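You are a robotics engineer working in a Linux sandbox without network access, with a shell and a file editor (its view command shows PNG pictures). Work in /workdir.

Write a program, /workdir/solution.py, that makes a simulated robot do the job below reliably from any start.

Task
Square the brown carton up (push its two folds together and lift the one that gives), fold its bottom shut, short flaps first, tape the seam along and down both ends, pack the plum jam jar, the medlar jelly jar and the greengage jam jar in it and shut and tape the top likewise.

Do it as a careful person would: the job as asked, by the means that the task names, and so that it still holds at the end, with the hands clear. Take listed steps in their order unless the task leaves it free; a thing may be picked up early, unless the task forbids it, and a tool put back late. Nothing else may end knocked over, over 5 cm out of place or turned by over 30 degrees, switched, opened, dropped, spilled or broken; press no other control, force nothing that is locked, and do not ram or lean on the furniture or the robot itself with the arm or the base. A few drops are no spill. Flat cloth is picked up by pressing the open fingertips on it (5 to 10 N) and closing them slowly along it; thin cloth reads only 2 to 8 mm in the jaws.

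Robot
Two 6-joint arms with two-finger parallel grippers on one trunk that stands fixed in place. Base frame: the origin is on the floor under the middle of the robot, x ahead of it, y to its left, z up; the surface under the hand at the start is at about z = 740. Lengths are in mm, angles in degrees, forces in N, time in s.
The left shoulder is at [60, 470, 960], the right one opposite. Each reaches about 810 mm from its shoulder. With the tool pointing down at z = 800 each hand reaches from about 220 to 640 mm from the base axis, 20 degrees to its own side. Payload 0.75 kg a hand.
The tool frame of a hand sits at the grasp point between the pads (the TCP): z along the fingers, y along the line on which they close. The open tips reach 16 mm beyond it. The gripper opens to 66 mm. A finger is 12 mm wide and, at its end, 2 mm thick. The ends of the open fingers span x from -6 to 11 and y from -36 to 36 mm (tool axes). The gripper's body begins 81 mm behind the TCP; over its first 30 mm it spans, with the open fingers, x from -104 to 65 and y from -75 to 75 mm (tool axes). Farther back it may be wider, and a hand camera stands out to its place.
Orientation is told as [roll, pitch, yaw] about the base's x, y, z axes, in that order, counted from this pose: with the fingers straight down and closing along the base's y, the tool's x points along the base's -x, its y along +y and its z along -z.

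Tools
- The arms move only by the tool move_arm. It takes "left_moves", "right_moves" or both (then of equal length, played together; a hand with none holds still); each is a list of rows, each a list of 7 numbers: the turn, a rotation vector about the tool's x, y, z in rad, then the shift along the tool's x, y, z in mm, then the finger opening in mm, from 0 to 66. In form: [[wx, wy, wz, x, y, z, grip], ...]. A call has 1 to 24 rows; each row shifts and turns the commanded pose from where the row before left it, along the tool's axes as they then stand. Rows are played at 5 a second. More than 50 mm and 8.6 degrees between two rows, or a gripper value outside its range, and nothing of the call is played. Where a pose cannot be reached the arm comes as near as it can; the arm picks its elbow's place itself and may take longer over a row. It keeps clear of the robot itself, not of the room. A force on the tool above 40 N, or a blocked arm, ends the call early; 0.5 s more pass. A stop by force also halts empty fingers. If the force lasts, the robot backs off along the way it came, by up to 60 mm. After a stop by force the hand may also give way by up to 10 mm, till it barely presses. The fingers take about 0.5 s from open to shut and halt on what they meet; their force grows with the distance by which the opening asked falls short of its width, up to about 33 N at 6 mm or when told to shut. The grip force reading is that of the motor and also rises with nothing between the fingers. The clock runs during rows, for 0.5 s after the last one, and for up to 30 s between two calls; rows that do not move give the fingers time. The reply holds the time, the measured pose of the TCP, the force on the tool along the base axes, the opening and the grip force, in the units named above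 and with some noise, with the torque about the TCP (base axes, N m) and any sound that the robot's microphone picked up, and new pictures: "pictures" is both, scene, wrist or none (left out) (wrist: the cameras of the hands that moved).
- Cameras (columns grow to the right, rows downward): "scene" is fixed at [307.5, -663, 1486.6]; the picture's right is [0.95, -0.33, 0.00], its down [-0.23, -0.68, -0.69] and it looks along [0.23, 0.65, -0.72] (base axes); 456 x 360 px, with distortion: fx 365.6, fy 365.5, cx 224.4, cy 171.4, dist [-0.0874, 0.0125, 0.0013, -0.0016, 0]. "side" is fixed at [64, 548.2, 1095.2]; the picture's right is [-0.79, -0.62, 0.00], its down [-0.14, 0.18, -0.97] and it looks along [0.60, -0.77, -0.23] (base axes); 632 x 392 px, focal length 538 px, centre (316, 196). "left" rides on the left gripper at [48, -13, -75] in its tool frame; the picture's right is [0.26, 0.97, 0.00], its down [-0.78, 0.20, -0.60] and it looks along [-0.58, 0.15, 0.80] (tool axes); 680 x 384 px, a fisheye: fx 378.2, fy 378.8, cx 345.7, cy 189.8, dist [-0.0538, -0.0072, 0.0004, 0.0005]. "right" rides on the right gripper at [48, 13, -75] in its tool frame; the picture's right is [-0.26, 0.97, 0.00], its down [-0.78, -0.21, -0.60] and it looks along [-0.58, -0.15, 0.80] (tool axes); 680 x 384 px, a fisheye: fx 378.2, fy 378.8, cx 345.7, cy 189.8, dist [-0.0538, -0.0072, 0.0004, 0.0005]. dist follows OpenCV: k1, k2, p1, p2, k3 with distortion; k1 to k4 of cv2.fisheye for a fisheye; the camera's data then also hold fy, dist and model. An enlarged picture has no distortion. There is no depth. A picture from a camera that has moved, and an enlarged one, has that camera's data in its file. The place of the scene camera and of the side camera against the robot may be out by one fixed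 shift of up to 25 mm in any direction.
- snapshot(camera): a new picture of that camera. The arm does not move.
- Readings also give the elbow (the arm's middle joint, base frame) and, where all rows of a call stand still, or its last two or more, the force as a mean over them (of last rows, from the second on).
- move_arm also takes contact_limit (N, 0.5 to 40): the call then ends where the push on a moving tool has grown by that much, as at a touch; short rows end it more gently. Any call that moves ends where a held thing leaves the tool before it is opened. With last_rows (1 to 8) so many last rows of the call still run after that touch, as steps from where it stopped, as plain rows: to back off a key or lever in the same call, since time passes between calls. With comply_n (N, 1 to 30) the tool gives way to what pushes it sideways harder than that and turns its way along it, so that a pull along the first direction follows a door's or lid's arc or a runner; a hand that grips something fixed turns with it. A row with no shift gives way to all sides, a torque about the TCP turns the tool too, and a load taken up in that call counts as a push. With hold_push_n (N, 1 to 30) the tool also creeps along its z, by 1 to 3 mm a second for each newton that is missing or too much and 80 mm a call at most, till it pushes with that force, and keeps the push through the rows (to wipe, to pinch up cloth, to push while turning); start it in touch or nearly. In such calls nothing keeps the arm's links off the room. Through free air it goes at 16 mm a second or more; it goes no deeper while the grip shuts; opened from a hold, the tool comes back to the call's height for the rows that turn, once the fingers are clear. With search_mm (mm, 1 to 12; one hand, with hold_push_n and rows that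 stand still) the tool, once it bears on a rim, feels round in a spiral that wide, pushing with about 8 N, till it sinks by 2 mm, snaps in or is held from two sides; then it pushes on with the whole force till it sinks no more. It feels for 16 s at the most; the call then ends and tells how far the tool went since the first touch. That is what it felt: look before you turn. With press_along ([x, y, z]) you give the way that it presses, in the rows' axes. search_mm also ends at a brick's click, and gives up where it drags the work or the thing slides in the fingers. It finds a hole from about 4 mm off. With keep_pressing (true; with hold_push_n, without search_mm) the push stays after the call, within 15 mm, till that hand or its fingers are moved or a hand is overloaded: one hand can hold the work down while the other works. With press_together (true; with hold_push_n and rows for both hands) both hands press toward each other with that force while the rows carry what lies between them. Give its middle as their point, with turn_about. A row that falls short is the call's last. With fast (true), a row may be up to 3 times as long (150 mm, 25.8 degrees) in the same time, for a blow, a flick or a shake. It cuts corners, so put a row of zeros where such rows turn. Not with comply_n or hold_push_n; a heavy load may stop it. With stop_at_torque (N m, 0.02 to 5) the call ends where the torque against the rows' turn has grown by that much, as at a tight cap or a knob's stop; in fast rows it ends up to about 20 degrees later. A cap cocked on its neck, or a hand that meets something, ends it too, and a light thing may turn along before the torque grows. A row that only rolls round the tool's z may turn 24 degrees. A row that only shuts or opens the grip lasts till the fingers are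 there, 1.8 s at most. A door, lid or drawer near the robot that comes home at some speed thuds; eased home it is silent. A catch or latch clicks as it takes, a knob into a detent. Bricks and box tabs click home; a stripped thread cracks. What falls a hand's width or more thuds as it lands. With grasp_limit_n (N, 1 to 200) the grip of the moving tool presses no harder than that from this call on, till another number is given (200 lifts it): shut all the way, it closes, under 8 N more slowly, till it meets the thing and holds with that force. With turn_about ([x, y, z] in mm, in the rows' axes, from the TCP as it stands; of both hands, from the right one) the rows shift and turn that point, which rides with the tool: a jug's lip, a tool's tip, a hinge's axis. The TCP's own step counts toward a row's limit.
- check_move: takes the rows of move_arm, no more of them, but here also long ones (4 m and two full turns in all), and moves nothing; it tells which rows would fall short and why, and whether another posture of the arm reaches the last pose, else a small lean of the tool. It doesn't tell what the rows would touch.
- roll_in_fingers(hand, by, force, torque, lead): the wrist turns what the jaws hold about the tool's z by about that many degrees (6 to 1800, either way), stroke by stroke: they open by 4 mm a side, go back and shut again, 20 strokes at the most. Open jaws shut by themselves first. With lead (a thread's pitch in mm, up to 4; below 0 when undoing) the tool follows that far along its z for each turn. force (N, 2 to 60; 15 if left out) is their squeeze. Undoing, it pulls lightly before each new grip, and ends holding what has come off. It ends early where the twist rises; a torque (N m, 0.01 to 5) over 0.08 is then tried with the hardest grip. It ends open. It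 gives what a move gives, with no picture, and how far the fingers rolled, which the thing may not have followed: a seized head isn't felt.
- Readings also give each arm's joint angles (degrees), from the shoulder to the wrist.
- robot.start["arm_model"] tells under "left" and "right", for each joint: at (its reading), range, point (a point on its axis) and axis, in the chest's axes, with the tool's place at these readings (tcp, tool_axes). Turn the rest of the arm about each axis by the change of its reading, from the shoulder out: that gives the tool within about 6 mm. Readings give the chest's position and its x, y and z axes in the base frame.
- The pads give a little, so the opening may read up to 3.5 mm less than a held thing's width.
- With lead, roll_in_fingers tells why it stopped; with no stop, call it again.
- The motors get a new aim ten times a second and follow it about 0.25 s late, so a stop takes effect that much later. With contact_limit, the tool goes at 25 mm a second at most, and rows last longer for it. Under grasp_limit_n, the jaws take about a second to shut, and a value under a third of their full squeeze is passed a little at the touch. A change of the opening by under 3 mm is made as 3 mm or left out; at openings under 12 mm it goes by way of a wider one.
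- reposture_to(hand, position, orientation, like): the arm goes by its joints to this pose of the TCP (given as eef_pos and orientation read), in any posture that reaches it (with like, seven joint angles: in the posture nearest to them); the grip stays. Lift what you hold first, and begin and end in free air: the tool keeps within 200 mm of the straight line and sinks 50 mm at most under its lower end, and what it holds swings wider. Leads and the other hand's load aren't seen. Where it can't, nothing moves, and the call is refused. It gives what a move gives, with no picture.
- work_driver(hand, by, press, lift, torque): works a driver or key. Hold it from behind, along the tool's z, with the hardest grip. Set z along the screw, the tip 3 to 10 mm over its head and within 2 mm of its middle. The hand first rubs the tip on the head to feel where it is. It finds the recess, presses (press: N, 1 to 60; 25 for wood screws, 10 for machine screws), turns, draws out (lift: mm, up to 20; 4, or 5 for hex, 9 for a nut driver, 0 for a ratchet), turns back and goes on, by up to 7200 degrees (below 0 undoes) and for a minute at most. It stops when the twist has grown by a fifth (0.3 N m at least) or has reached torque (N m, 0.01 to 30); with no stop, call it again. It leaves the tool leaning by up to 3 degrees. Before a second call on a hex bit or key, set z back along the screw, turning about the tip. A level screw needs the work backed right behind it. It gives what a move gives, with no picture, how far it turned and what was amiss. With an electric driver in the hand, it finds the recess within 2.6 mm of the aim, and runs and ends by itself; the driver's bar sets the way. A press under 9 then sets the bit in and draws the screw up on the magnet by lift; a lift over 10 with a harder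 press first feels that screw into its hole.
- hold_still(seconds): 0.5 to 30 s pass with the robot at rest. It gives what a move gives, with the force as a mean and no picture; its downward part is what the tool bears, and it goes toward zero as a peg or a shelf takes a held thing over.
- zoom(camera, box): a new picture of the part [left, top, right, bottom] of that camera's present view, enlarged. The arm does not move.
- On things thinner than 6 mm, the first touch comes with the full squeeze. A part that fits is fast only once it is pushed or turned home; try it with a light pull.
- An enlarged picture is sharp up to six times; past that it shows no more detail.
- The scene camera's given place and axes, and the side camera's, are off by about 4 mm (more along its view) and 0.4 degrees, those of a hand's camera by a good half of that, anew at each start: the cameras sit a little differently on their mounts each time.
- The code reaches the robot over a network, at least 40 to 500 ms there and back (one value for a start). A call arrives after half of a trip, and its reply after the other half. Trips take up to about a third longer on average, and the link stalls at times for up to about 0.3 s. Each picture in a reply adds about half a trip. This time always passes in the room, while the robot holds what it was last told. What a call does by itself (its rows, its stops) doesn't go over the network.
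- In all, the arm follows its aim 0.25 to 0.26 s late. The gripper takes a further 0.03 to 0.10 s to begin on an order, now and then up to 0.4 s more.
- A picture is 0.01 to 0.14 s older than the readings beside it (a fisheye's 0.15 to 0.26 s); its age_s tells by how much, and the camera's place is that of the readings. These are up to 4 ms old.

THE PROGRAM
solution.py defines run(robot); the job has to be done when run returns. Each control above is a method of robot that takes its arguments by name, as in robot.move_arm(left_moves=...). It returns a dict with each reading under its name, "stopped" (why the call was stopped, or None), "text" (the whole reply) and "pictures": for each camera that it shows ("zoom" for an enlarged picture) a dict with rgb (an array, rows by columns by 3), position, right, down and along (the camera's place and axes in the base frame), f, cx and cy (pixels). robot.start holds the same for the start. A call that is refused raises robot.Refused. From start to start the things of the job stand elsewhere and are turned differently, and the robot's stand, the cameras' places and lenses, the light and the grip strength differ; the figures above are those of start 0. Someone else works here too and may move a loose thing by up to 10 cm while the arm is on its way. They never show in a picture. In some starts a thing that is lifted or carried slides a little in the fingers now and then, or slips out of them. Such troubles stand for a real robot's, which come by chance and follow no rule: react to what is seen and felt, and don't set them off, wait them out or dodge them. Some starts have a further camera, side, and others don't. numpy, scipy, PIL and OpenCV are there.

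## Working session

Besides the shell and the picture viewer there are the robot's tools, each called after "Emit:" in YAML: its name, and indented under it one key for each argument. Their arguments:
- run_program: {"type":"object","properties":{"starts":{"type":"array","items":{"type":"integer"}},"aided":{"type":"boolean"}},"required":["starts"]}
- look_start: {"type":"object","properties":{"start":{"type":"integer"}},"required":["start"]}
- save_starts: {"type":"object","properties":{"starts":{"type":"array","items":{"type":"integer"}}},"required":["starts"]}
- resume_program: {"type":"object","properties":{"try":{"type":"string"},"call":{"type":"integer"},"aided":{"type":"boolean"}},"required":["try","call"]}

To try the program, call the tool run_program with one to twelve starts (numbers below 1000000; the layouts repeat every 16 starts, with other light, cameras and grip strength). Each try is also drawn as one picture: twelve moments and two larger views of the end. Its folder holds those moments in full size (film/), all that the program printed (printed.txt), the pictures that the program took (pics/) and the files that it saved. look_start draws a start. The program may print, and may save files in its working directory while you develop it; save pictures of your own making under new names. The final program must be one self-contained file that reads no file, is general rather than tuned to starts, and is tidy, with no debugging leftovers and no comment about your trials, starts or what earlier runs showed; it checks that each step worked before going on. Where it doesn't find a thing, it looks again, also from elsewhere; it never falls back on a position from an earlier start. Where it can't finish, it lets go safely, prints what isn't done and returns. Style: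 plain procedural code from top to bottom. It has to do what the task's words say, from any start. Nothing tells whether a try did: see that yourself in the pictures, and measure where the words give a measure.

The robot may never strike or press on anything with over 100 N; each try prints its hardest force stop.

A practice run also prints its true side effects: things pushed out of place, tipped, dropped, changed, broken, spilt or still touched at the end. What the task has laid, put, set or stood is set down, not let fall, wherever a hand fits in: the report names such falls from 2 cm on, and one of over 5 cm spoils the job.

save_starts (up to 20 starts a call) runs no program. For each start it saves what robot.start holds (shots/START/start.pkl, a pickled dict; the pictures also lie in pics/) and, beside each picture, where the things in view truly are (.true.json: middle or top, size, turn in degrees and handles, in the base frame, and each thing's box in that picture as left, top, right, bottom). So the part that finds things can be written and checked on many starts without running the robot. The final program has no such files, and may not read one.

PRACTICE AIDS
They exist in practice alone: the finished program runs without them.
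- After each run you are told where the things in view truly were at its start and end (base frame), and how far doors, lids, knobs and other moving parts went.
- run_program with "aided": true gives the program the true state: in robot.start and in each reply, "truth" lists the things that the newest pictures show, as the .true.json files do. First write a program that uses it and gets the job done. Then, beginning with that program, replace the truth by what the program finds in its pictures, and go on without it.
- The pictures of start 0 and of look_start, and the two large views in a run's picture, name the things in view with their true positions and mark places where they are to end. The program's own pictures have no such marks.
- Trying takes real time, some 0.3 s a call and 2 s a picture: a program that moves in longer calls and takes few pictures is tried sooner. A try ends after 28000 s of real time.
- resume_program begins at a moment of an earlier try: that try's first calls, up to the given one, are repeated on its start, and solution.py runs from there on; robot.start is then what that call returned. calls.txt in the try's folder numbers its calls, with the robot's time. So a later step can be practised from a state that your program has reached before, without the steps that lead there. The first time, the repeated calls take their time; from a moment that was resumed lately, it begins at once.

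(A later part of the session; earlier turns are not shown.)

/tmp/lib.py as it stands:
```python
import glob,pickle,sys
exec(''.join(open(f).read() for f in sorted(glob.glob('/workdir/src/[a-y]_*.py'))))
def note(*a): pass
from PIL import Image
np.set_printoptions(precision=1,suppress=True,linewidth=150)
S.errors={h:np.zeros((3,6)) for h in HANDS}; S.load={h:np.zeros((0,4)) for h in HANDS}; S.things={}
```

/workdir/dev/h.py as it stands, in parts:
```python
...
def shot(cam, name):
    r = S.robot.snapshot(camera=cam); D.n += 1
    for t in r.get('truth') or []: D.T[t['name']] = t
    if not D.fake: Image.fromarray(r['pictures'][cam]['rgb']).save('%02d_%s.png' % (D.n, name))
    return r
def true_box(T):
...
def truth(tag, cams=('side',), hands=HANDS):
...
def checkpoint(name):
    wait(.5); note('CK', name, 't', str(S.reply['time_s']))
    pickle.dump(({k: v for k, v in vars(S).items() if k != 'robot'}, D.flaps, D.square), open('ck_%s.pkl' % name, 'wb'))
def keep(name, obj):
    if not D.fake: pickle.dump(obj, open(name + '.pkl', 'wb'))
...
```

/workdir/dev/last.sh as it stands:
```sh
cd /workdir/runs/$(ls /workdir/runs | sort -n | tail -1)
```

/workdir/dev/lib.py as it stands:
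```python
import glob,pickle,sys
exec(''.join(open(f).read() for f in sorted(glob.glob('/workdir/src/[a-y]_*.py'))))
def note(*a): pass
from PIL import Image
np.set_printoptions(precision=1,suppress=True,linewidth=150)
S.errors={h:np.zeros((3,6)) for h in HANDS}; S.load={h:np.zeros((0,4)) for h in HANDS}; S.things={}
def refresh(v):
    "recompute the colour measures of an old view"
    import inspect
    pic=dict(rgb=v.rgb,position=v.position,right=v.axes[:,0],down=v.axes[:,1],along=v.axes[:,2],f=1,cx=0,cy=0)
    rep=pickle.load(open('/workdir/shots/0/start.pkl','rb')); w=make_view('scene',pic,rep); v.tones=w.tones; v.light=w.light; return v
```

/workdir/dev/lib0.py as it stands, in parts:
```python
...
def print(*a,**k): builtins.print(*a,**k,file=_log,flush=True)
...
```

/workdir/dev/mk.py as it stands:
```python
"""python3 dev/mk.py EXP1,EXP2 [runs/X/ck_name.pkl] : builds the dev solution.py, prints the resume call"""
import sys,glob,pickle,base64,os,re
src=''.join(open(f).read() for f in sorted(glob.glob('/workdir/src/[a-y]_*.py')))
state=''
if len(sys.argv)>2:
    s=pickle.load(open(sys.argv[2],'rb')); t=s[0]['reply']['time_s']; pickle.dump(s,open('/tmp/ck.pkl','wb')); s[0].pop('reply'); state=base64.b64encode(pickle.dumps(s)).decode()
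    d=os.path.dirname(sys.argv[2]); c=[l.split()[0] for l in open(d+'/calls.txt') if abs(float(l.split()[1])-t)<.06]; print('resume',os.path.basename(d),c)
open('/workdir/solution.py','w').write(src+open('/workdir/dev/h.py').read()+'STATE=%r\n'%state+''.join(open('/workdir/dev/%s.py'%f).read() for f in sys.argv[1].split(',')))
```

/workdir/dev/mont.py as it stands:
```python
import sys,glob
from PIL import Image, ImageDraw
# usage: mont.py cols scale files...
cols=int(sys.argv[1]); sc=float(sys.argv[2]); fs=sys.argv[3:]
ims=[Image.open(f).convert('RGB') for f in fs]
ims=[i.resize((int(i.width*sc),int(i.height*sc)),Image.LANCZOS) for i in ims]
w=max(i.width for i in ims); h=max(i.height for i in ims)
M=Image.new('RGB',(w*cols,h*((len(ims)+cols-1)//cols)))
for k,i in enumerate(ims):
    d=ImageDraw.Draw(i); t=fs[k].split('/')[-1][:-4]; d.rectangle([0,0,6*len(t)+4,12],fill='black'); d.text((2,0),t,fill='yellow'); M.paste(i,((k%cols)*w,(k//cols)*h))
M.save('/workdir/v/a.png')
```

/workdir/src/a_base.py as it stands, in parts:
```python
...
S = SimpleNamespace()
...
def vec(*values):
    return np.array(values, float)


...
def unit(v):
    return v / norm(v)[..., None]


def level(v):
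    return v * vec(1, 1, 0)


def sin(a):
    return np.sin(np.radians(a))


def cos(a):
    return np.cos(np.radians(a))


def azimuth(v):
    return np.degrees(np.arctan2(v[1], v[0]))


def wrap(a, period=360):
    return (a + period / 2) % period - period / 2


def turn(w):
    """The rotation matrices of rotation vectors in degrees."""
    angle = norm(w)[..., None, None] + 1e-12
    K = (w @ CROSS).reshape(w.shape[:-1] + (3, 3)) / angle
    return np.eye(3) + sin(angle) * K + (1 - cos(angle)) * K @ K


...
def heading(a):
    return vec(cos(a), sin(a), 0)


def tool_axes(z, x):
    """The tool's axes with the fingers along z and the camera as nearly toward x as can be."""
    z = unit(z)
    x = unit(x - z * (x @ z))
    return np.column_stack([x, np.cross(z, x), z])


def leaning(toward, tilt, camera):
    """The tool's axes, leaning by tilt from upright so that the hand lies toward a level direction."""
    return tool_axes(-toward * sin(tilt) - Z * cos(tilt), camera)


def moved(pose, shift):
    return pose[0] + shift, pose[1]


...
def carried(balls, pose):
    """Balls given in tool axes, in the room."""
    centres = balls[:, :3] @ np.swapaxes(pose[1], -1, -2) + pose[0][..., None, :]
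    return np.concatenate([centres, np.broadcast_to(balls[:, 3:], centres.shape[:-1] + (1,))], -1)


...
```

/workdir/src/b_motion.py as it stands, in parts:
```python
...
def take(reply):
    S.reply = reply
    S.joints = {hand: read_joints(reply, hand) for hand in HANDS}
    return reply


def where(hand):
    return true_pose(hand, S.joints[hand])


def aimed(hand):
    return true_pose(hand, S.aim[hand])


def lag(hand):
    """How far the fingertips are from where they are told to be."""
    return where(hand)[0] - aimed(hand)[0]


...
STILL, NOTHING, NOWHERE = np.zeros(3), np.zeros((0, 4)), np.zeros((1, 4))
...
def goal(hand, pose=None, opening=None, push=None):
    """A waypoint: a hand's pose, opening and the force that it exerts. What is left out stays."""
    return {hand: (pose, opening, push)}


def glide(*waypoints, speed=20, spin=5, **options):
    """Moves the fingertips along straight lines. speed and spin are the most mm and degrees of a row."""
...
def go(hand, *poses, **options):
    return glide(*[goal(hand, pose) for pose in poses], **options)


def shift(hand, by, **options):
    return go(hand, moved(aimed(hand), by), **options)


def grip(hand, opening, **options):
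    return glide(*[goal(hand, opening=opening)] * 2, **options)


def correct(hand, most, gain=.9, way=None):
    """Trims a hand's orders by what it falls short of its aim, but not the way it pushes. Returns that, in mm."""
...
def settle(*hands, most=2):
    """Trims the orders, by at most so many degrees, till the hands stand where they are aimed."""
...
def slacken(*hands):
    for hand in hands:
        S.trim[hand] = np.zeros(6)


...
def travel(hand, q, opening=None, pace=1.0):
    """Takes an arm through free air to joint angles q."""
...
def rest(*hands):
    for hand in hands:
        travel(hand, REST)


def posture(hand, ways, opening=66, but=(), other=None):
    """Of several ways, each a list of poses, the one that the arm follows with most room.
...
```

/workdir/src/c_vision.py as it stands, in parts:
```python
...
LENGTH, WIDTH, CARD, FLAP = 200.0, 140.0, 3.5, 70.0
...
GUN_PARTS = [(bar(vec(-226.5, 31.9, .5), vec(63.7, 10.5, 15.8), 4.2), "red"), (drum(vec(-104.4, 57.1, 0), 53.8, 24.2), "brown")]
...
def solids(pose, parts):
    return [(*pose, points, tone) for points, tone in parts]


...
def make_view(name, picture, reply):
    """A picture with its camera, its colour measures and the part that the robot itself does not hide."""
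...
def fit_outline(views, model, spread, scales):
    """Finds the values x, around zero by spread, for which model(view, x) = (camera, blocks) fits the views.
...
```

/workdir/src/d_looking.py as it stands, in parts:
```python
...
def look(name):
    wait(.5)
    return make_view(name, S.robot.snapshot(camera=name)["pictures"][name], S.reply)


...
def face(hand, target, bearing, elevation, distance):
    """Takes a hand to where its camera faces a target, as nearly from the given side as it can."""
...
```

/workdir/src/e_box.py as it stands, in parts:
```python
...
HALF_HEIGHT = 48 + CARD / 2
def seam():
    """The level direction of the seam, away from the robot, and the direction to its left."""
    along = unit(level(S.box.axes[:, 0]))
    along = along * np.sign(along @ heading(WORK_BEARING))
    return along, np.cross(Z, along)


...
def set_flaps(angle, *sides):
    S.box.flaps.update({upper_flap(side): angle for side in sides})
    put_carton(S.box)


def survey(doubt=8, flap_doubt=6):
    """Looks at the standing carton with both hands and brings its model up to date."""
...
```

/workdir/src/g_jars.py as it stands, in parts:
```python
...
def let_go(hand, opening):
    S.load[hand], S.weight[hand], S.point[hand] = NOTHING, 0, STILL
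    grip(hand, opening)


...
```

Emit:
resume_program:
  try: "060_start4"
  call: 590
  aided: true

```text
start 4: the program ran to its end; ended at 1089 s after 88 calls; force stops 0; side effects: none; picture: runs/061_start4/film.png
truly, at the start (base frame, mm): brown carton middle [395.0, 4.0, 742.0], turned -79.0 degrees; plum jam jar middle [576.0, 185.0, 772.0], turned -12.0 degrees; brown carton inside top [353.0, -4.0, 813.0], turned -79.0 degrees; medlar jelly jar middle [343.0, 278.0, 772.0], turned -140.0 degrees; greengage jam jar middle [433.0, 246.0, 772.0], turned 154.0 degrees; brown carton left bottom flap middle [310.0, 18.0, 748.0], turned to 0.0 degrees (shut 90.0, open 0.0); brown carton front bottom flap middle [312.0, -12.0, 742.0], turned to 0.0 degrees (shut 90.0, open 0.0); brown carton left wall middle [389.0, 33.0, 748.0], turned to 2.0 degrees (shut 90.0, open 0.0); brown carton back bottom flap middle [339.0, -149.0, 751.0], turned to 0.0 degrees (shut 90.0, open 0.0); brown carton back wall middle [421.0, -134.0, 751.0], turned to 178.0 degrees (shut 90.0, open 0.0); brown carton left top flap middle [467.0, 49.0, 748.0], turned to 0.0 degrees (shut 90.0, open 0.0); brown carton front top flap middle [477.0, 20.0, 742.0], turned to 0.0 degrees (shut 90.0, open 0.0); brown carton right bottom flap middle [348.0, -178.0, 744.0], turned to -0.0 degrees (shut 90.0, open 0.0); brown carton right wall middle [427.0, -163.0, 744.0], turned to 2.0 degrees (shut 90.0, open 0.0); brown carton back top flap middle [503.0, -118.0, 751.0], turned to 0.0 degrees (shut 90.0, open 0.0); brown carton right top flap middle [505.0, -148.0, 744.0], turned to -0.0 degrees (shut 90.0, open 0.0)
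truly, at the end (base frame, mm): brown carton middle [355.0, -158.0, 790.0], turned 157.0 degrees; plum jam jar middle [352.0, -119.0, 778.0], turned -171.0 degrees; medlar jelly jar middle [379.0, -48.0, 778.0], turned 54.0 degrees; brown carton front top flap middle [366.0, -133.0, 861.0], turned to 49.0 degrees (shut 90.0, open 0.0); brown carton back top flap middle [395.0, -50.0, 860.0], turned to 52.3 degrees (shut 90.0, open 0.0); brown carton right top flap middle [320.0, -64.0, 835.0], turned to 88.6 degrees (shut 90.0, open 0.0); brown carton left top flap middle [441.0, -118.0, 835.0], turned to 88.5 degrees (shut 90.0, open 0.0); brown carton back wall middle [406.0, -24.0, 790.0], turned to 92.4 degrees (shut 90.0, open 0.0); brown carton right wall middle [287.0, -51.0, 790.0], turned to 87.6 degrees (shut 90.0, open 0.0); brown carton left wall middle [475.0, -130.0, 790.0], turned to 87.6 degrees (shut 90.0, open 0.0); red tape gun middle [449.0, -447.0, 769.0], turned 11.0 degrees; leaflet middle [754.0, -100.0, 873.0], turned -90.0 degrees
truly, parts that move: brown carton left bottom flap turns from 90 (shut) to 0 (open) degrees: 0 at the start, 0 to 89.8 on the way, 89.7 at the end; brown carton front bottom flap turns from 90 (shut) to 0 (open) degrees: 0 at the start, 0 to 90.1 on the way, 90 at the end; brown carton left wall turns from 90 (shut) to 0 (open) degrees: 2 at the start, 2 to 87.7 on the way, 87.6 at the end; brown carton back bottom flap turns from 90 (shut) to 0 (open) degrees: 0 at the start, 0 to 90.2 on the way, 90 at the end; brown carton back wall turns from 90 (shut) to 0 (open) degrees: 178 at the start, 92.3 to 178 on the way, 92.4 at the end; brown carton left top flap turns from 90 (shut) to 0 (open) degrees: 0 at the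 start, 0 to 106.7 on the way, 88.5 at the end; brown carton front top flap turns from 90 (shut) to 0 (open) degrees: 0 at the start, 0 to 90.3 on the way, 49 at the end; brown carton right bottom flap turns from 90 (shut) to 0 (open) degrees: -0 at the start, -0 to 89.8 on the way, 89.7 at the end
```

```bash
cd /workdir; . dev/last.sh; pwd; sed 's/fb:90 bb:90 lb:90 rb:90//' log.txt
```

```text
/workdir/runs/061_start4
posture left 37 0 (81 26 91 -44 48 -7.8)
posture right 33 0 (26 53 35 29 99 146)
short held C (384 -82 790) yaw 157 up (0 0 57) sq 88  rt:105 lt:107 L (2 1 -2) (2 -3 4) 0 R (-4 4 -3) (2 4 2) 0
posture right 39 0 (39 36 61 24 96 154)
wedge 26 5 C (387 -82 790) yaw 157 up (-0 0 57) sq 88  rt:92 lt:71 L (-2 -2 0) (2 -0 -1) 0 R (-3 3 2) (-3 1 4) 27
wedge 26 -4 C (387 -82 790) yaw 157 up (0 0 57) sq 88  rt:92 lt:80 L (-2 -2 -0) (1 -7 1) 0 R (-5 3 -0) (-3 2 4) 27
wedge 26 -12 C (388 -82 790) yaw 157 up (0 -0 57) sq 88  rt:92 lt:87 L (-2 1 -0) (1 -4 0) 0 R (-4 4 -0) (-3 1 3) 27
wedge 20 -12 C (391 -87 790) yaw 156 up (-0 0 57) sq 88  rt:90 lt:90 L (-0 -0 2) (-2 6 1) 0 R (-0 -1 -3) (4 7 -0) 37
wedge 13 -12 C (390 -89 790) yaw 155 up (-0 -0 57) sq 88  rt:90 lt:93 L (-0 -1 1) (-1 6 2) 0 R (3 -4 -2) (8 7 -0) 45
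wedge 6 -12 C (390 -89 790) yaw 155 up (0 -0 57) sq 88  rt:92 lt:90 L (-0 -1 -0) (1 -3 2) 0 R (1 -2 -1) (4 5 0) 45
wedge 0 -12 C (390 -89 790) yaw 155 up (-0 0 57) sq 88  rt:94 lt:86 L (-0 -0 -1) (-0 -2 1) 0 R (2 -2 2) (4 2 3) 46
wedged C (390 -89 790) yaw 155 up (-0 0 57) sq 88  rt:94 lt:85 L (-1 0 -6) (1 -6 -2) 0 R (3 -1 2) (4 3 1) 46
posture left 31 0 (35 39 75 -128 -67 -11.2)
left long C (383 -93 790) yaw 155 up (0 0 57) sq 88  bt:90 rt:98 lt:90 L (-6 -4 -1) (10 -1 6) 66 R (-5 -6 -2) (-4 -5 -4) 46
posture right 34 0 (32 -3.9 134 63 25 98)
right long C (381 -91 790) yaw 157 up (0 0 57) sq 88  ft:90 bt:88 rt:90 lt:90 L (1 1 0) (-4 1 4) 66 R (-3 3 2) (3 4 8) 0
survey 0.89 C (376 -93 790) yaw 157 up (-1 -0 57) sq 88  ft:48 bt:52 lt:88 rt:87
shut C (381 -91 790) yaw 157 up (-0 -0 57) sq 88  ft:49 bt:52 rt:89 lt:88 L (-0 1 -5) (3 -2 -0) 66 R (-2 -0 -1) (3 1 -1) 66
CK shut t 1088.7
```

```bash
cd /workdir; cut -c1-150 runs/055_start4/log.txt; ls runs/055_start4 | tr '\n' ' '; cat /tmp/t20.py | head -20
```

```text
(124 -45 90) roller (122 -45 0) got (0.2 -0.4 -0.9) tw 0.05 err (0 -0.1 0 -0.1 -0.3 -0.3)
   TRUE roller (122 -42 -2) e 90 axis(a,z) (-2.3 -0.99) hand (2.1 1.1 0.3) (-3 -0 -0)
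(116 -45 90 -5) roller (117 -44 1) got (-5.8 1.9 -1.4) tw -12.9 err (0.4 -0 0.2 -0.2 -0.2 0.1)
   TRUE roller (116 -42 8) e 90 axis(a,z) (-2.3 0.98) hand (-7.3 -1 9.2) (-0 -1 2)
(116 -25 90 -5 1) roller (118 -23 2) got (-4.2 0.7 -4.7) tw -13.3 err (0.3 -0.3 0.9 0.4 -0.7 -0.6)
(116 -6 90 -3 1.5) roller (114 -5 -3) got (-2.3 -3.8 -3.3) tw -8.4 err (0.1 -0.3 0.5 -0.1 0.1 -1.5)
   TRUE roller (116 -4 3) e 90 axis(a,z) (-0.32 -0.02) hand (-7.1 -0.3 6.9) (-0 -2 2)
(92 13 90 -2 0) roller (82 14 -3) got (-0.6 -3.9 -0.6) tw -5.1 err (-0.3 -0 -0 -0.5 -0.1 -1.8)
(84 12 90 -1.5 -4) roller (78 15 -3) got (-0.2 -9.4 -0.2) tw -2.2 err (-0.2 0.1 0.1 -0.4 -0 -1.3)
   TRUE roller (80 15 6) e 90 axis(a,z) (2.9 -0.01) hand (-5.5 -0.4 2.6) (-0 -2 2)
(8 12 89 -1.5 -4) roller (6 12 1) got (-0.7 -10 -3.8) tw -2.3 err (0.3 -0.2 0.3 -0.4 -0.6 -0.2)
   TRUE roller (-2 15 9) e 92 axis(a,z) (2 0.99) hand (-4.2 -0.9 -0.3) (-0 -3 1)
posture left 23 0 (49 35 63 33 52 124)
(0 22 89 0 0) roller (2 18 1) got (-0.6 -2 -0.8) tw 0.13 err (0.5 -0.3 -0.3 -0.4 0.1 0.2)
   TRUE roller (-1 20 5) e 90 axis(a,z) (-0.24 -0) hand (-0.4 0.3 -0.5) (-1 -1 1)
(0 22 55 0 0) roller (-0 21 -0) got (-0.9 3 2) tw 2.6 err (0.1 0.1 -0.3 0.3 0.2 -0.9)
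   TRUE roller (2 23 7) e 54 axis(a,z) (0.71 1) hand (-0.2 -0.2 -0.8) (-0 -2 2)
(0 22 25 0 0) roller (2 22 2) got (-0.8 0.8 0.4) tw 4 err (0.2 0.3 -0.3 -0.1 0.1 -0.3)
   TRUE roller (4 27 8) e 24 axis(a,z) (0.58 2) hand (0.4 0.3 -1.2) (-1 -1 2)
(0 22 70 0 0) roller (-1 22 -0) got (-1 2.7 2.7) tw 1.6 err (0.2 0.3 -0.5 -0.3 0.5 -0.1)
   TRUE roller (-5 23 4) e 71 axis(a,z) (1.5 -0) hand (-0.9 0.3 -1.9) (-2 -2 1)
CK air t 492.9
(0 12 70 -1.5 -3) roller (1 15 -5) got (-3.7 -0.3 6.1) tw -3.8 err (0.1 0 0.2 -0.2 0.7 0.4)
   TRUE roller (-13 15 3) e 73 axis(a,z) (-2.7 -0) hand (-0.5 -1.6 -0.4) (-1 -2 1)
(-40 12 60 -1.5 -3) roller (-39 17 1) got (-1.4 -3.5 1.6) tw -4.3 err (-0.1 0.3 0.3 0.3 -0.6 -0.1)
   TRUE roller (-51 14 10) e 62 axis(a,z) (-4.9 0) hand (0.7 -2.3 0.5) (-1 -2 1)
(-80 12 50 -1.5 -3) roller (-80 16 1) got (-1.6 -3.9 0.5) tw -4.6 err (0.1 0.1 0.7 -0.7 -0.6 0.9)
   TRUE roller (-88 15 10) e 51 axis(a,z) (-4.5 -0) hand (-0.1 -2.3 2.1) (-2 -2 1)
(-118 -12 25 0 -1) roller (-121 -16 1) got (0.4 0.5 0.2) tw 1.9 err (-0.2 0.3 -0.4 -0.2 0.2 -1.2)
   TRUE roller (-122 -15 11) e 26 axis(a,z) (-1.2 1) hand (0.2 -1.3 -0.9) (-1 -3 3)
(-116 -12 25 5 0) roller (-115 -12 1) got (4.4 3.1 -0.4) tw 11.4 err (0.1 0.1 0.1 0 -0.3 -0.7)
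   TRUE roller (-120 -12 24) e 26 axis(a,z) (-6.5 1) hand (8.5 -5.8 -8.5) (-1 -2 3)
(-116 -30 25 5 -1) roller (-112 -27 3) got (5.1 -1.4 -3.5) tw 9.2 err (0.1 -0 0.1 -0.2 -0.5 1.1)
   TRUE roller (-121 -33 25) e 26 axis(a,z) (-6.8 1) hand (8.5 -5.7 -9) (-1 -2 3)
(-116 -48 25 5 -1) roller (-112 -47 2) got (4.3 -0.4 -2.2) tw 9.2 err (0.4 0.3 -0.3 -0.2 0.2 0.4)
   TRUE roller (-121 -53 25) e 27 axis(a,z) (-7 1) hand (8.4 -6.1 -9) (-1 -2 3)
(-123 -48 70 3 0) roller (-124 -45 -3) got (4.4 -3.9 -0.7) tw 9.3 err (-0.5 0.4 -0.3 0.7 0.8 0.5)
   TRUE roller (-130 -43 19) e 70 axis(a,z) (-1.5 4) hand (7 -5.2 -7.9) (0 -2 3)
(-150 -48 70 0 0) roller (-149 -47 -1) got (0 1.8 1.6) tw 1.6 err (0 0.2 -0.2 0.5 0.1 -0.7)
   TRUE roller (-168 -48 13) e 75 axis(a,z) (-5.8 2) hand (5.2 -3.8 -5.6) (0 -2 2)
(-150 30 60 0 0) roller (-150 31 0) got (0 0.8 0.2) tw 2.3 err (0 0.1 -0 0.2 -0.1 -0.4)
01_t.png 02_t.png 03_t.png 04_t.png 05_t.png 06_t.png 07_t.png 08_t.png 09_t.png 10_t.png 11_t.png 12_t.png 13_t.png 14_t.png 15_t.png 16_t.png 17_t.png 18_t.png 19_wall.png calls.txt ck_air.pkl data.pkl film film.png log.txt pics printed.txt servo.pkl solution.py exec(open('/workdir/dev/lib.py').read())
D=pickle.load(open('/workdir/runs/055_start4/data.pkl','rb')); S.errors=D[0][3]
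gunP=vec(-181,32,-23); gunR=tool_axes(-Z*cos(45)+X*sin(45),X).T
V=[]
for pic,rep,tg,_ in D:
    v=make_view('right',pic,rep); v.clear=np.ones_like(v.clear); p,R=true_pose('right',v.joints['right']); v.tip=p; v.G0=R@gunR; v.true=tg; V.append(v)
def pose_of(v,x): G=v.G0@turn(x[3:6]); return v.tip+v.G0@x[:3]-G@gunP,G
def draw(v,sh):
    im=v.rgb.copy(); i,l,o,_=silhouette(v.position,sh,2)
    for u in project(v,block_points(sh,i,l)): cv2.circle(im,tuple(int(round(c)) for c in u),1,(0,255,0),-1)
    return im
if __name__=='__main__':
    W=np.zeros((768,1360,3),np.uint8)
    for k,i in enumerate((0,1,9,14)):
        v=V[i]; x,c,sh=fit_outline([v],lambda v,x:(v,solids(pose_of(v,x),GUN_PARTS)),vec(4,2,4,6,5,6),(24,16,10,6,4,2.5,1.5))
        print(x,sh,turn_of(v.G0.T@v.true[1]),v.G0.T@(v.true[0]+v.true[1]@gunP-v.tip))
        W[k//2*384:,k%2*680:][:384,:680]=draw(v,solids(pose_of(v,x),GUN_PARTS))
    Image.fromarray(W).save('/workdir/v/a.png')
```

```bash
cd /workdir; cat > src/h_tape.py <<'E'


# ---------------------------------------------------------------- the tape gun

GUN_WEIGHT, ROLLER = 4.7, 12.0
GUN_BALLS = np.array([(-104 + u, 57 + v, 0, 40) for u in (-20, 20) for v in (-20, 20)] + [
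    (0, 5, 14, 20), (0, 5, -12, 20), (-35, 20, 0, 28), (-150, 0, -18, 14)] + [(u, 32, 0, 19) for u in (-180, -215, -250, -280)], float)
GUN_MIDDLE = vec(-138.5, 50.5, 0)

# Taken from above, the gun droops in the fingers till its handle's tail rests under the gripper's body.
# In the gun's frame: the fingertips as they take it and as they hold it, and the point that it turns about.
GUN_TAKEN, GUN_HELD, GUN_PIVOT, DROOP = vec(-181, 32, -25), vec(-180, 33, -23), vec(-189, 32, -12), 45
GUN_AXES = tool_axes(X * sin(DROOP) - Z * cos(DROOP), X).T


def put_gun(pose):
    S.gun, S.things["gun"] = pose, [(pose[0] + pose[1] @ GUN_MIDDLE, pose[1], vec(154, 63, 29))]


def twist_of(axes, push):
    """How a press with the roller and the gun's own weight turn it in the soft pads, in tool axes."""
    torque = np.cross(axes @ S.point["right"], -push) + np.cross(axes @ S.load["right"][:, :3].mean(0), -Z * GUN_WEIGHT)
    twist = 18 * torque @ axes[:, 2] / 1000
    return turn(vec(0, UNDROOP * max(twist - 4, 0), twist))
UNDROOP = -.9


def held_gun(x, twist):
    """The gun's pose in tool axes, if it is shifted and turned by x from its usual seat and twisted."""
    axes = twist @ turn(x[3:]) @ GUN_AXES
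    return GUN_AXES @ (GUN_PIVOT - GUN_HELD) + x[:3] - axes @ GUN_PIVOT, axes


def seat_gun(x):
    S.seat, (roller, axes) = x, held_gun(x, np.eye(3))
    S.point["right"], S.load["right"], S.weight["right"] = roller, carried(GUN_BALLS, (roller, axes)), GUN_WEIGHT


def see_gun():
    """Finds in the right hand's own picture how the gun sits in its fingers."""
    view = look("right")
    view.clear[:] = 1
    p, R = where("right")
    twist = twist_of(R, S.push["right"])

    def model(view, x):
        roller, axes = held_gun(x, twist)
        return view, solids((p + R @ roller, R @ axes), GUN_PARTS)

    x, _, share = fit_outline([view], model, vec(4, 2, 4, 5, 5, 8), (24, 16, 10, 6, 4, 2.5, 1.5, 1.5))
    note("   seat", x, share)  #D
    seat_gun(x)
    return share


def roller_at(s, height, pitch, press=0, down=0):
    """The right hand's waypoint for the roller at s along the seam and at a height over the flaps.

    pitch is how steeply the gun points down; the roller presses along the seam and downward.
    """
    along, left = seam()
    nose, push = along * cos(pitch) - Z * sin(pitch), along * press - Z * down
    gun = np.column_stack([nose, np.cross(nose, left), -left])
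    roller, axes = held_gun(S.seat, twist_of(gun @ GUN_AXES.T, push))
    R = gun @ axes.T
    return goal("right", (S.box.middle + along * s + Z * (HALF_HEIGHT + height) - R @ roller, R), None, push)


def roll(*steps, pressing=None, times=1):
    """Rolls along steps of roller_at; then trims the orders, except in the direction of pressing."""
    glide(*[roller_at(*step) for step in steps], speed=4, spin=2.5)
    for _ in range(times if pressing is not None else 0):
        if correct("right", 2.5, .6, pressing) > 1.5 and times > 1:
            glide(goal("right"), goal("right"))
    note(steps[-1], "lag", np.round(np.array([seam()[0], Z, -seam()[1]]) @ lag("right")))  #D
    roller_truth()  #D


def fetch_gun():
    origin, axes = S.gun
    pose = origin + axes @ GUN_TAKEN, axes @ tool_axes(-Z, X)
    travel("right", posture("right", [[moved(pose, Z * 90), pose]], 44, but=["gun"])[1], 44)
    go("right", moved(pose, Z * 55))
    settle("right")
    go("right", pose, speed=10)
    settle("right")
    grip("right", 0)
    del S.things["gun"]
    go("right", moved(pose, Z * 200), speed=8)
    seat_gun(np.zeros(6))
    see_gun()


def return_gun():
    """Sets the gun's nose down first and lowers its handle."""
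    middle = S.gun[0] + S.gun[1] @ GUN_MIDDLE

    def pose(swing, droop, height=0):
        axes, edge = turn(Z * swing) @ S.gun[1], vec(8, 0, -28)
        return (middle + axes @ (edge - GUN_MIDDLE + Z * height) + turn(axes[:, 1] * droop) @ axes @ (GUN_HELD - edge),
                axes @ tool_axes(-Z, X))

    swings = (0, -6, 6, -12, 12)
    number, q = posture("right", [[pose(s, DROOP, 50), pose(s, 20), pose(s, 0)] for s in swings], 18)
    swing = swings[number]
    travel("right", q, pace=.6)
    settle("right")
    go("right", pose(swing, DROOP), speed=8)
    S.weight["right"] = GUN_WEIGHT / 2
    go("right", pose(swing, 30), pose(swing, 15), speed=8)
    S.weight["right"] = 0
    go("right", pose(swing, 0, -1), speed=8)
    settle("right")
    let_go("right", 44)
    shift("right", Z * 100)
    axes = turn(Z * swing) @ S.gun[1]
    put_gun((middle - axes @ GUN_MIDDLE, axes))


def lift_left():
    slacken("left")
    p, R = aimed("left")
    glide(goal("left", (p + Z * 8, R), None, STILL), goal("left", (p + Z * 50 - R[:, 2] * 25, R)))


def hold_long_flaps():
    """The left fingertips press both long flaps shut near the robot's end of the seam."""
    along, left = seam()
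    spot = S.box.middle + Z * HALF_HEIGHT - along * 55
    choices = [leaning(-along, 35, camera) for camera in (along, -along)]
    number, q = posture("left", [[(spot + Z * z, axes) for z in (80, 0)] for axes in choices], but=["carton"])
    travel("left", q, 46)
    go("left", (spot + Z * 48, choices[number]))
    settle("left")
    glide(*[goal("left", (spot + Z * z, choices[number]), opening, -Z * push)
            for z, opening, push in ((22, 46, 10), (10, 34, 14), (1, 24, 17))], speed=4)
    settle("left", most=5)
    truth("held")  #D
    set_flaps(90, left, -left)


def hold_carton():
    """The left fingertips press the carton on the table, beside the seam."""
    along, left = seam()
    pose = S.box.middle + Z * HALF_HEIGHT + along * 30 + left * 50, leaning(Y, 40, -Y)
    travel("left", posture("left", [[moved(pose, Z * 60), pose]], 0, but=["carton"])[1], 0)
    go("left", moved(pose, Z * 8))
    glide(goal("left", pose, None, -Z * 16), speed=3)


def lay_tape():
    """Rolls up the far wall, along the seam and down the near wall, and tips the gun to cut."""
    along, left = seam()
    wall = LENGTH / 2 + CARD + ROLLER
    way = [(135, -45, 90), (wall, 12, 90), (20, 12, 85), (-60, 12, 60), (-wall, 12, 30), (-wall, -48, 25), (-wall - 8, -48, 70)]
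    travel("right", posture("right", [[roller_at(*step)["right"][0] for step in way]], 18, but=["carton"])[1], pace=.6)
    see_gun()
    hold_long_flaps()
    checkpoint("gunup")  #D
    roll((wall + 9, -45, 90), pressing=STILL, times=2)
    roll((wall, -45, 90, -1), (wall, -45, 90, -5), pressing=along, times=2)
    roll((wall, -25, 90, -5, -1), pressing=along)
    roll((wall, -6, 90, -3, -1.5), pressing=along)
    slacken("right")
    roll((113, 3, 90, -2.5, -1.5), (106, 10, 90, -2.5, -1.5), (101, 13, 90, -2.5, -1), (92, 13, 90, -2))
    roll((84, ROLLER, 90, -1.5, 4), pressing=Z)
    see_gun()
    roll((8, ROLLER, 89, -1.5, 4), pressing=Z)
    lift_left()
    hold_carton()
    checkpoint("mid")  #D
    roll((-40, ROLLER, 65, -1.5, 3), pressing=Z)
    see_gun()
    roll((-80, ROLLER, 48, -1.5, 3), pressing=Z)
    slacken("right")
    roll((-96, 13, 40, -2.5), (-112, 12, 30, -2.5), (-120, 4, 25, -1, 1), (-120, -12, 25, 0, 1))
    see_gun()
    roll((-wall, -12, 25, 5), pressing=along, times=2)
    see_gun()
    roll((-wall, -14, 25, 6), pressing=along, times=2)
    for height in (-30, -48):
        roll((-wall, height, 25, 5, 1), pressing=along)
    roll(*[(-wall - max(0, 24.5 * sin(pitch) - 11.5 * cos(pitch) - ROLLER), -48, pitch, 3) for pitch in (40, 52, 60, 70)])
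    slacken("right")
    roll((-150, -48, 70), (-150, 30, 60))
    lift_left()
E
cat > dev/yt.py <<'E'
OFF=vec(5,-1.5,0)
def roller_truth():
    if D.fake: return
    D.T={}; shot('side','t')
    if 'red tape gun' not in D.T: shot('scene','t')
    t=D.T.get('red tape gun'); b=true_box(D.T)
    if not t or not b: return
    c,h=np.array(t['centre']),np.array(t['handles'][0]); p,R=where('right'); O0,G0=held_gun(S.seat,twist_of(R,S.push['right'])); O0=p+R@O0; G0=R@G0
    def f(x):
        G=turn(x)@G0; return np.r_[(G@vec(93.4,17,0)-(c-h)),np.degrees(np.arccos(G[2,2]))-t['tilt'],x*.02]
    G=turn(least_squares(f,np.zeros(3)).x)@G0; r=c-G@vec(-138.5,50.5,-1)
    a=unit(level(b.axes[:,0])); a=a*np.sign(a@heading(-20)); B=np.array([a,Z,np.cross(a,Z)]); u,v,w=(B@G).T
    note('   TRUE roller',np.round(B@(r-b.middle-Z*49.75)),'e',np.degrees(np.arctan2(-u[1],u[0])),'axis',np.degrees(w[:2]),'model err',np.round(B@(O0+OFF-r)),'box',np.round(B@(b.middle-OFF-S.box.middle)),wrap(azimuth(a)-azimuth(seam()[0])))
def inspect():
    a,o=seam(); b=S.box
    face('left',b.middle-a*100+Z*25,azimuth(-a)-30,40,230); keep('near',(look('left'),b)); shot('left','near')
    face('left',b.middle+Z*50,90,75,260); keep('top',(look('left'),b)); shot('left','top'); rest('left')
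    face('right',b.middle+a*100+Z*25,azimuth(a)-40,50,230); keep('far',(look('right'),b)); shot('right','far')
def fake_hooks():
    global see_gun
    see_gun=lambda:1
E
cat > dev/y4.py <<'E'
def experiment():
    G=turn(Z*11); put_gun((vec(444,-445.5,770)-G@GUN_MIDDLE,G))
    fetch_gun(); lay_tape(); return_gun(); survey(); inspect(); checkpoint('taped')
E
cat > /tmp/t29.py <<'E'
exec(open('/workdir/dev/lib.py').read())
D=pickle.load(open('/workdir/runs/055_start4/data.pkl','rb')); S.errors=D[0][3]; S.weight={};S.point={}
a=heading(-22); P=[(0,0),(-5,0),(-3,1.5),(-1.5,-4),(-1.5,-4),(0,0),(0,0),(0,0),(0,0),(-1.5,-3),(-1.5,-3),(-1.5,-3),(0,-1),(5,0),(5,-1),(5,-1),(3,0),(0,0)]
for (pic,rep,tg,_),f in zip(D,P):
    take(rep); v=make_view('right',pic,rep); look=lambda h:v; S.push={'right':a*f[0]+Z*f[1]}; seat_gun(np.zeros(6)); sh=see_gun()
    p,R=where('right'); O,G=held_gun(S.seat,twist_of(R,S.push['right'])); O0=held_gun(np.zeros(6),twist_of(R,S.push['right']))[0]; tr=tg[0]-2*tg[1][:,2]
    print(f,S.seat,round(sh,2),'err',tg[1].T@(p+R@O-tr),'nominal',tg[1].T@(p+R@O0-tr))
E
python3 /tmp/t29.py
```

```text
(0, 0) [-0.3 -1.4 -3.   0.6 -0.   0.2] 0.89 err [-0.7  1.5  8.3] nominal [ 1.5 -0.8  6.9]
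(-5, 0) [ 2.2 -0.9 -3.   0.5  2.1 -0.4] 0.88 err [-0.5  3.9  8.3] nominal [-0.   1.2 -2.4]
(-3, 1.5) [ 2.1 -0.6 -2.2 -1.   2.2 -2.2] 0.89 err [-1.   3.4 11.2] nominal [-0.9 -0.3 -0.6]
(-1.5, -4) [ 2.6 -0.6 -2.8 -1.   0.8 -3.7] 0.87 err [-0.5  3.8  5.1] nominal [-1.3 -3.4 -3.4]
(-1.5, -4) [ 2.2 -0.7 -3.4 -0.3  1.4  2.4] 0.89 err [-1.4  0.   4.2] nominal [ 0.6  6.4 -3.1]
(0, 0) [ 0.9 -1.  -4.  -0.7  0.6  0. ] 0.86 err [-2.5  1.1  7.3] nominal [0.2 1.7 1.7]
(0, 0) [ 0.8 -1.7 -1.9 -0.7  1.3 -1.9] 0.9 err [-2.   1.3  5.8] nominal [-1.3 -3.5 -1.6]
(0, 0) [ 0.6 -1.2 -1.8 -0.2  1.7 -2.2] 0.89 err [-1.6 -0.2  6.7] nominal [-1.1 -6.2 -1.9]
(0, 0) [ 1.1 -1.6 -1.8 -0.6  0.7  0.1] 0.86 err [-0.2  2.7  5.5] nominal [0.8 2.9 0.8]
(-1.5, -3) [ 1.4 -1.2 -2.   0.   2.   4.4] 0.9 err [-0.1  1.8  4.5] nominal [ 2.1 11.5 -3. ]
(-1.5, -3) [ 1.2 -0.5 -1.9  0.5  3.   3.5] 0.9 err [-0.2  3.7  5.7] nominal [ 1.7 10.5 -5. ]
(-1.5, -3) [ 0.9 -0.6 -2.3  1.5  3.   2.7] 0.88 err [0.4 3.1 5.5] nominal [ 2.2  5.8 -4.9]
(0, -1) [ 1.5 -0.8 -1.8 -0.3  2.5 -0.4] 0.9 err [-0.6  0.6  5.4] nominal [-0.  -0.6 -5.6]
(5, 0) [-0.  -0.8 -4.2 -1.1 10.1  0.3] 0.86 err [-2.5 -1.6 -2.6] nominal [ -1.2  -0.3 -39.4]
(5, -1) [ 0.5 -0.1 -3.6 -0.8  8.   3.2] 0.82 err [-1.6 -1.  -3.3] nominal [  0.7   7.5 -32.4]
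(5, -1) [ 0.4 -0.2 -3.7 -0.4  8.7  3.3] 0.79 err [-1.3 -0.6 -3. ] nominal [  0.8   7.3 -34.2]
(3, 0) [ 0.9 -0.4 -3.4 -1.3  9.6 -0.2] 0.83 err [-2.6 -2.1 -1.9] nominal [ -2.2  -0.7 -37.4]
(0, 0) [ 1.4 -0.1 -4.4 -2.2  3.9  4.1] 0.8 err [-2.5  2.4  7.1] nominal [  1.6  16.5 -10.3]
```

```bash
cd /workdir; python3 - <<'E'
p='/workdir/src/h_tape.py'; s=open(p).read()
s=s.replace("UNDROOP * max(twist - 4, 0), twist))\nUNDROOP = -.9\n",".8 * max(twist - 4, 0), twist))\n")
open(p,'w').write(s)
E
python3 /tmp/t29.py | cut -c1-130 | sed -n '1,2p;6,7p;13,18p'; python3 dev/mk.py yt,y4 runs/061_start4/ck_shut.pkl; python3 dev/fake.py | grep -v "lag"
```

```text
(0, 0) [-0.3 -1.4 -3.   0.6 -0.   0.2] 0.89 err [-0.7  1.5  8.3] nominal [ 1.5 -0.8  6.9]
(-5, 0) [ 2.2 -0.9 -3.   0.5  2.1 -0.4] 0.88 err [-0.5  3.9  8.3] nominal [-0.   1.2 -2.4]
(0, 0) [ 0.9 -1.  -4.  -0.7  0.6  0. ] 0.86 err [-2.5  1.1  7.3] nominal [0.2 1.7 1.7]
(0, 0) [ 0.8 -1.7 -1.9 -0.7  1.3 -1.9] 0.9 err [-2.   1.3  5.8] nominal [-1.3 -3.5 -1.6]
(0, -1) [ 1.5 -0.8 -1.8 -0.3  2.5 -0.4] 0.9 err [-0.6  0.6  5.4] nominal [-0.  -0.6 -5.6]
(5, 0) [ 0.1 -1.2 -4.3 -1.4  1.1  0.9] 0.85 err [-2.6  0.8  5.9] nominal [ 1.3  4.7 -1.4]
(5, -1) [ 1.2 -0.9 -3.4  0.2  3.9  4.8] 0.84 err [-1.8  0.2  8.8] nominal [ 2.  10.4 -5.3]
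(5, -1) [ 1.  -0.7 -3.5  0.   4.6  4.4] 0.84 err [-1.6  0.4 10.5] nominal [ 2.4 10.3 -6.2]
(3, 0) [ 1.1 -0.6 -3.5 -1.5  1.5  0.2] 0.85 err [-2.5  0.8  6.6] nominal [-0.1  3.7 -2.1]
(0, 0) [ 1.4 -0.1 -4.4 -2.2  3.9  4.1] 0.8 err [-2.5  2.4  7.1] nominal [  1.6  16.5 -10.3]
resume 061_start4 ['678']
posture right 25 0 (-1.4 10.7 119 3 48 171)
posture right 14.8 0 (24 24 82 44 44 -62)
posture left 37 0 (73 36 69 -30 54 -119)
CK gunup t 1088.7
posture left 19.7 0 (46 41 65 -142 -51 -64)
CK mid t 1088.7
posture right 35 4 (0.98 12.1 97 3 69 161)
survey 1 C (376 -93 790) yaw 157 up (-1 -0 57) sq 88 fb:90 bb:90 lb:90 rb:90 ft:90 bt:90 lt:88 rt:87
CK taped t 1088.7
```

```bash
cd /workdir; python3 - <<'E'
p='/workdir/src/h_tape.py'; s=open(p).read()
s=s.replace('''    seat_gun(x)
    return share''','''    seat_gun(x - S.squint)
    return share''')
s=s.replace('''    seat_gun(np.zeros(6))
    see_gun()
''','''    S.squint = np.zeros(6)
    seat_gun(S.squint)
    see_gun()
    S.squint = np.clip(S.seat, -SQUINT, SQUINT)
    seat_gun(S.seat - S.squint)
''')
s=s.replace('''

def put_gun(''','''SQUINT = vec(2, 2, 3.5, 1, 1.5, 0)  # So much of the seat that the camera sees at first is put down to its mount.


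def put_gun(''',1)
open(p,'w').write(s)
E
python3 dev/mk.py yt,y4 runs/061_start4/ck_shut.pkl
```

```text
resume 061_start4 ['678']
```

Emit:
resume_program:
  try: "061_start4"
  call: 678
  aided: true

```text
start 4: the program ran to its end; ended at 1293 s after 115 calls; force stops 0; side effects: none; picture: runs/062_start4/film.png
truly, at the start (base frame, mm): brown carton middle [395.0, 4.0, 742.0], turned -79.0 degrees; plum jam jar middle [576.0, 185.0, 772.0], turned -12.0 degrees; brown carton inside top [353.0, -4.0, 813.0], turned -79.0 degrees; medlar jelly jar middle [343.0, 278.0, 772.0], turned -140.0 degrees; greengage jam jar middle [433.0, 246.0, 772.0], turned 154.0 degrees; brown carton left bottom flap middle [310.0, 18.0, 748.0], turned to 0.0 degrees (shut 90.0, open 0.0); brown carton front bottom flap middle [312.0, -12.0, 742.0], turned to 0.0 degrees (shut 90.0, open 0.0); brown carton left wall middle [389.0, 33.0, 748.0], turned to 2.0 degrees (shut 90.0, open 0.0); brown carton back bottom flap middle [339.0, -149.0, 751.0], turned to 0.0 degrees (shut 90.0, open 0.0); brown carton back wall middle [421.0, -134.0, 751.0], turned to 178.0 degrees (shut 90.0, open 0.0); brown carton left top flap middle [467.0, 49.0, 748.0], turned to 0.0 degrees (shut 90.0, open 0.0); brown carton front top flap middle [477.0, 20.0, 742.0], turned to 0.0 degrees (shut 90.0, open 0.0); brown carton right bottom flap middle [348.0, -178.0, 744.0], turned to -0.0 degrees (shut 90.0, open 0.0); brown carton right wall middle [427.0, -163.0, 744.0], turned to 2.0 degrees (shut 90.0, open 0.0); brown carton back top flap middle [503.0, -118.0, 751.0], turned to 0.0 degrees (shut 90.0, open 0.0); brown carton right top flap middle [505.0, -148.0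, 744.0], turned to -0.0 degrees (shut 90.0, open 0.0)
truly, at the end (base frame, mm): brown carton middle [355.0, -158.0, 790.0], turned 157.0 degrees; brown carton left top flap middle [441.0, -118.0, 834.0], turned to 90.0 degrees (shut 90.0, open 0.0); brown carton left wall middle [475.0, -131.0, 790.0], turned to 87.6 degrees (shut 90.0, open 0.0); brown carton front top flap middle [369.0, -125.0, 838.0], turned to 90.2 degrees (shut 90.0, open 0.0); brown carton back top flap middle [392.0, -57.0, 838.0], turned to 90.3 degrees (shut 90.0, open 0.0); brown carton back wall middle [406.0, -24.0, 790.0], turned to 92.4 degrees (shut 90.0, open 0.0); brown carton right top flap middle [320.0, -64.0, 834.0], turned to 90.0 degrees (shut 90.0, open 0.0); leaflet middle [754.0, -100.0, 873.0], turned -90.0 degrees; red tape gun middle [459.0, -442.0, 769.0], turned 23.0 degrees; brown carton right wall middle [287.0, -51.0, 790.0], turned to 87.6 degrees (shut 90.0, open 0.0)
truly, parts that move: brown carton left bottom flap turns from 90 (shut) to 0 (open) degrees: 0 at the start, 0 to 89.7 on the way, 89.7 at the end; brown carton front bottom flap turns from 90 (shut) to 0 (open) degrees: 0 at the start, 0 to 90.1 on the way, 90 at the end; brown carton left wall turns from 90 (shut) to 0 (open) degrees: 2 at the start, 2 to 87.7 on the way, 87.6 at the end; brown carton back bottom flap turns from 90 (shut) to 0 (open) degrees: 0 at the start, 0 to 90.1 on the way, 90 at the end; brown carton back wall turns from 90 (shut) to 0 (open) degrees: 178 at the start, 92.3 to 178 on the way, 92.4 at the end; brown carton left top flap turns from 90 (shut) to 0 (open) degrees: 0 at the start, 0 to 106.7 on the way, 90 at the end; brown carton front top flap turns from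 90 (shut) to 0 (open) degrees: 0 at the start, 0 to 90.3 on the way, 90.2 at the end; brown carton right bottom flap turns from 90 (shut) to 0 (open) degrees: -0 at the start, -0 to 89.7 on the way, 89.7 at the end
```

```bash
cd /workdir; . dev/last.sh; pwd; sed 's/fb:90 bb:90 lb:90 rb:90//' log.txt; python3 /workdir/dev/mont.py 2 1 *_near.png *_top.png *_far.png
```

```text
/workdir/runs/062_start4
posture right 25 0 (-1.4 10.7 119 3 48 171)
   seat (-1.2 -2.8 -2.2 0.41 -0.01 0.42) 0.89
posture right 14.8 0 (24 24 82 45 44 -62)
   seat (0.09 -1.6 -2.1 0.56 -0.12 0.02) 0.89
posture left 37 0 (73 36 69 -30 54 -119)
held C (381 -91 790) yaw 157 up (-0 -0 57) sq 88  ft:90 bt:90 rt:90 lt:90 L (2 -0 1) (-1 3 24) 24 R (-1 -1 0) (-0 -0 -3) 22
CK gunup t 1129.3
(124 -45 90) lag (-1 1 0)
   TRUE roller (124 -42 -4) e 90 axis (-0.04 -1) model err (1 -2 6) box (-1 -0 -3) -0.31
(116 -45 90 -5) lag (0 1 0)
   TRUE roller (117 -43 9) e 90 axis (1.4 2) model err (-1 -1 -6) box (-1 -0 -3) -0.31
(116 -25 90 -5 -1) lag (1 -2 -1)
   TRUE roller (116 -26 5) e 91 axis (-3.1 2) model err (2 -2 -2) box (-1 -0 -3) -0.33
(116 -6 90 -3 -1.5) lag (1 -0 -0)
   TRUE roller (116 -5 5) e 91 axis (2.3 0.99) model err (-2 -0 -4) box (-1 -0 -3) -0.33
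(92 13 90 -2) lag (-7 1 -3)
   TRUE roller (85 14 -1) e 91 axis (1.1 -0) model err (-4 1 0) box (-1 -0 -3) -0.31
(84 12 90 -1.5 4) lag (-5 3 -2)
   TRUE roller (81 15 1) e 90 axis (2.3 -0.01) model err (-7 1 -1) box (-1 -0 -3) -0.31
   seat (2.8 -0.88 -2 -1.2 1.4 -4.8) 0.86
(8 12 89 -1.5 4) lag (1 -1 1)
   TRUE roller (4 15 -2) e 91 axis (-3.6 0.01) model err (4 -3 6) box (-1 -0 -3) -0.31
posture left 18.8 0 (46 41 65 -142 -51 -64)
CK mid t 1172.2
(-40 12 65 -1.5 3) lag (-4 4 0)
   TRUE roller (-60 15 4) e 70 axis (-4.1 0) model err (15 0 -3) box (-1 -0 -3) -0.31
   seat (1 -2.8 -0.54 0.51 4.2 2.9) 0.88
(-80 12 48 -1.5 3) lag (0 -1 1)
   TRUE roller (-79 14 2) e 47 axis (1.4 0) model err (2 -1 5) box (-1 -0 -3) -0.31
(-120 -12 25 0 1) lag (-2 -2 2)
   TRUE roller (-120 -10 2) e 24 axis (2.4 1) model err (-1 -5 3) box (-1 -0 -3) -0.31
   seat (1.5 -1.4 -2.9 -0.46 3.1 -0.01) 0.9
(-116 -12 25 5) lag (-2 0 -1)
   TRUE roller (-120 -15 3) e 26 axis (-2.5 -3) model err (6 5 -3) box (-1 -0 -3) -0.31
   seat (1.2 -0.12 -3.1 0.99 5.5 2.8) 0.85
(-116 -14 25 6) lag (-2 -0 1)
   TRUE roller (-118 -14 -0) e 25 axis (0.87 -1) model err (6 5 -1) box (-1 -0 -3) -0.31
(-116 -30 25 5 1) lag (3 4 -2)
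   TRUE roller (-118 -31 7) e 27 axis (-3.7 -2) model err (10 10 -8) box (-1 -0 -3) -0.31
(-116 -48 25 5 1) lag (3 2 -0)
   TRUE roller (-118 -52 8) e 27 axis (-3.1 -2) model err (10 11 -9) box (-1 -0 -3) -0.37
(-123 -48 70 3) lag (-5 3 1)
   TRUE roller (-131 -44 6) e 71 axis (1.7 1) model err (9 0 -2) box (-1 -0 -3) -0.42
(-150 30 60) lag (-1 -4 0)
   TRUE roller (-157 25 10) e 62 axis (-4 1) model err (5 1 -4) box (-1 -0 -3) -0.42
posture right 34 4 (0.98 12.1 97 3 69 161)
survey 0.9 C (375 -92 790) yaw 157 up (-1 -0 57) sq 88  ft:84 bt:82 lt:88 rt:86
CK taped t 1293.0
```

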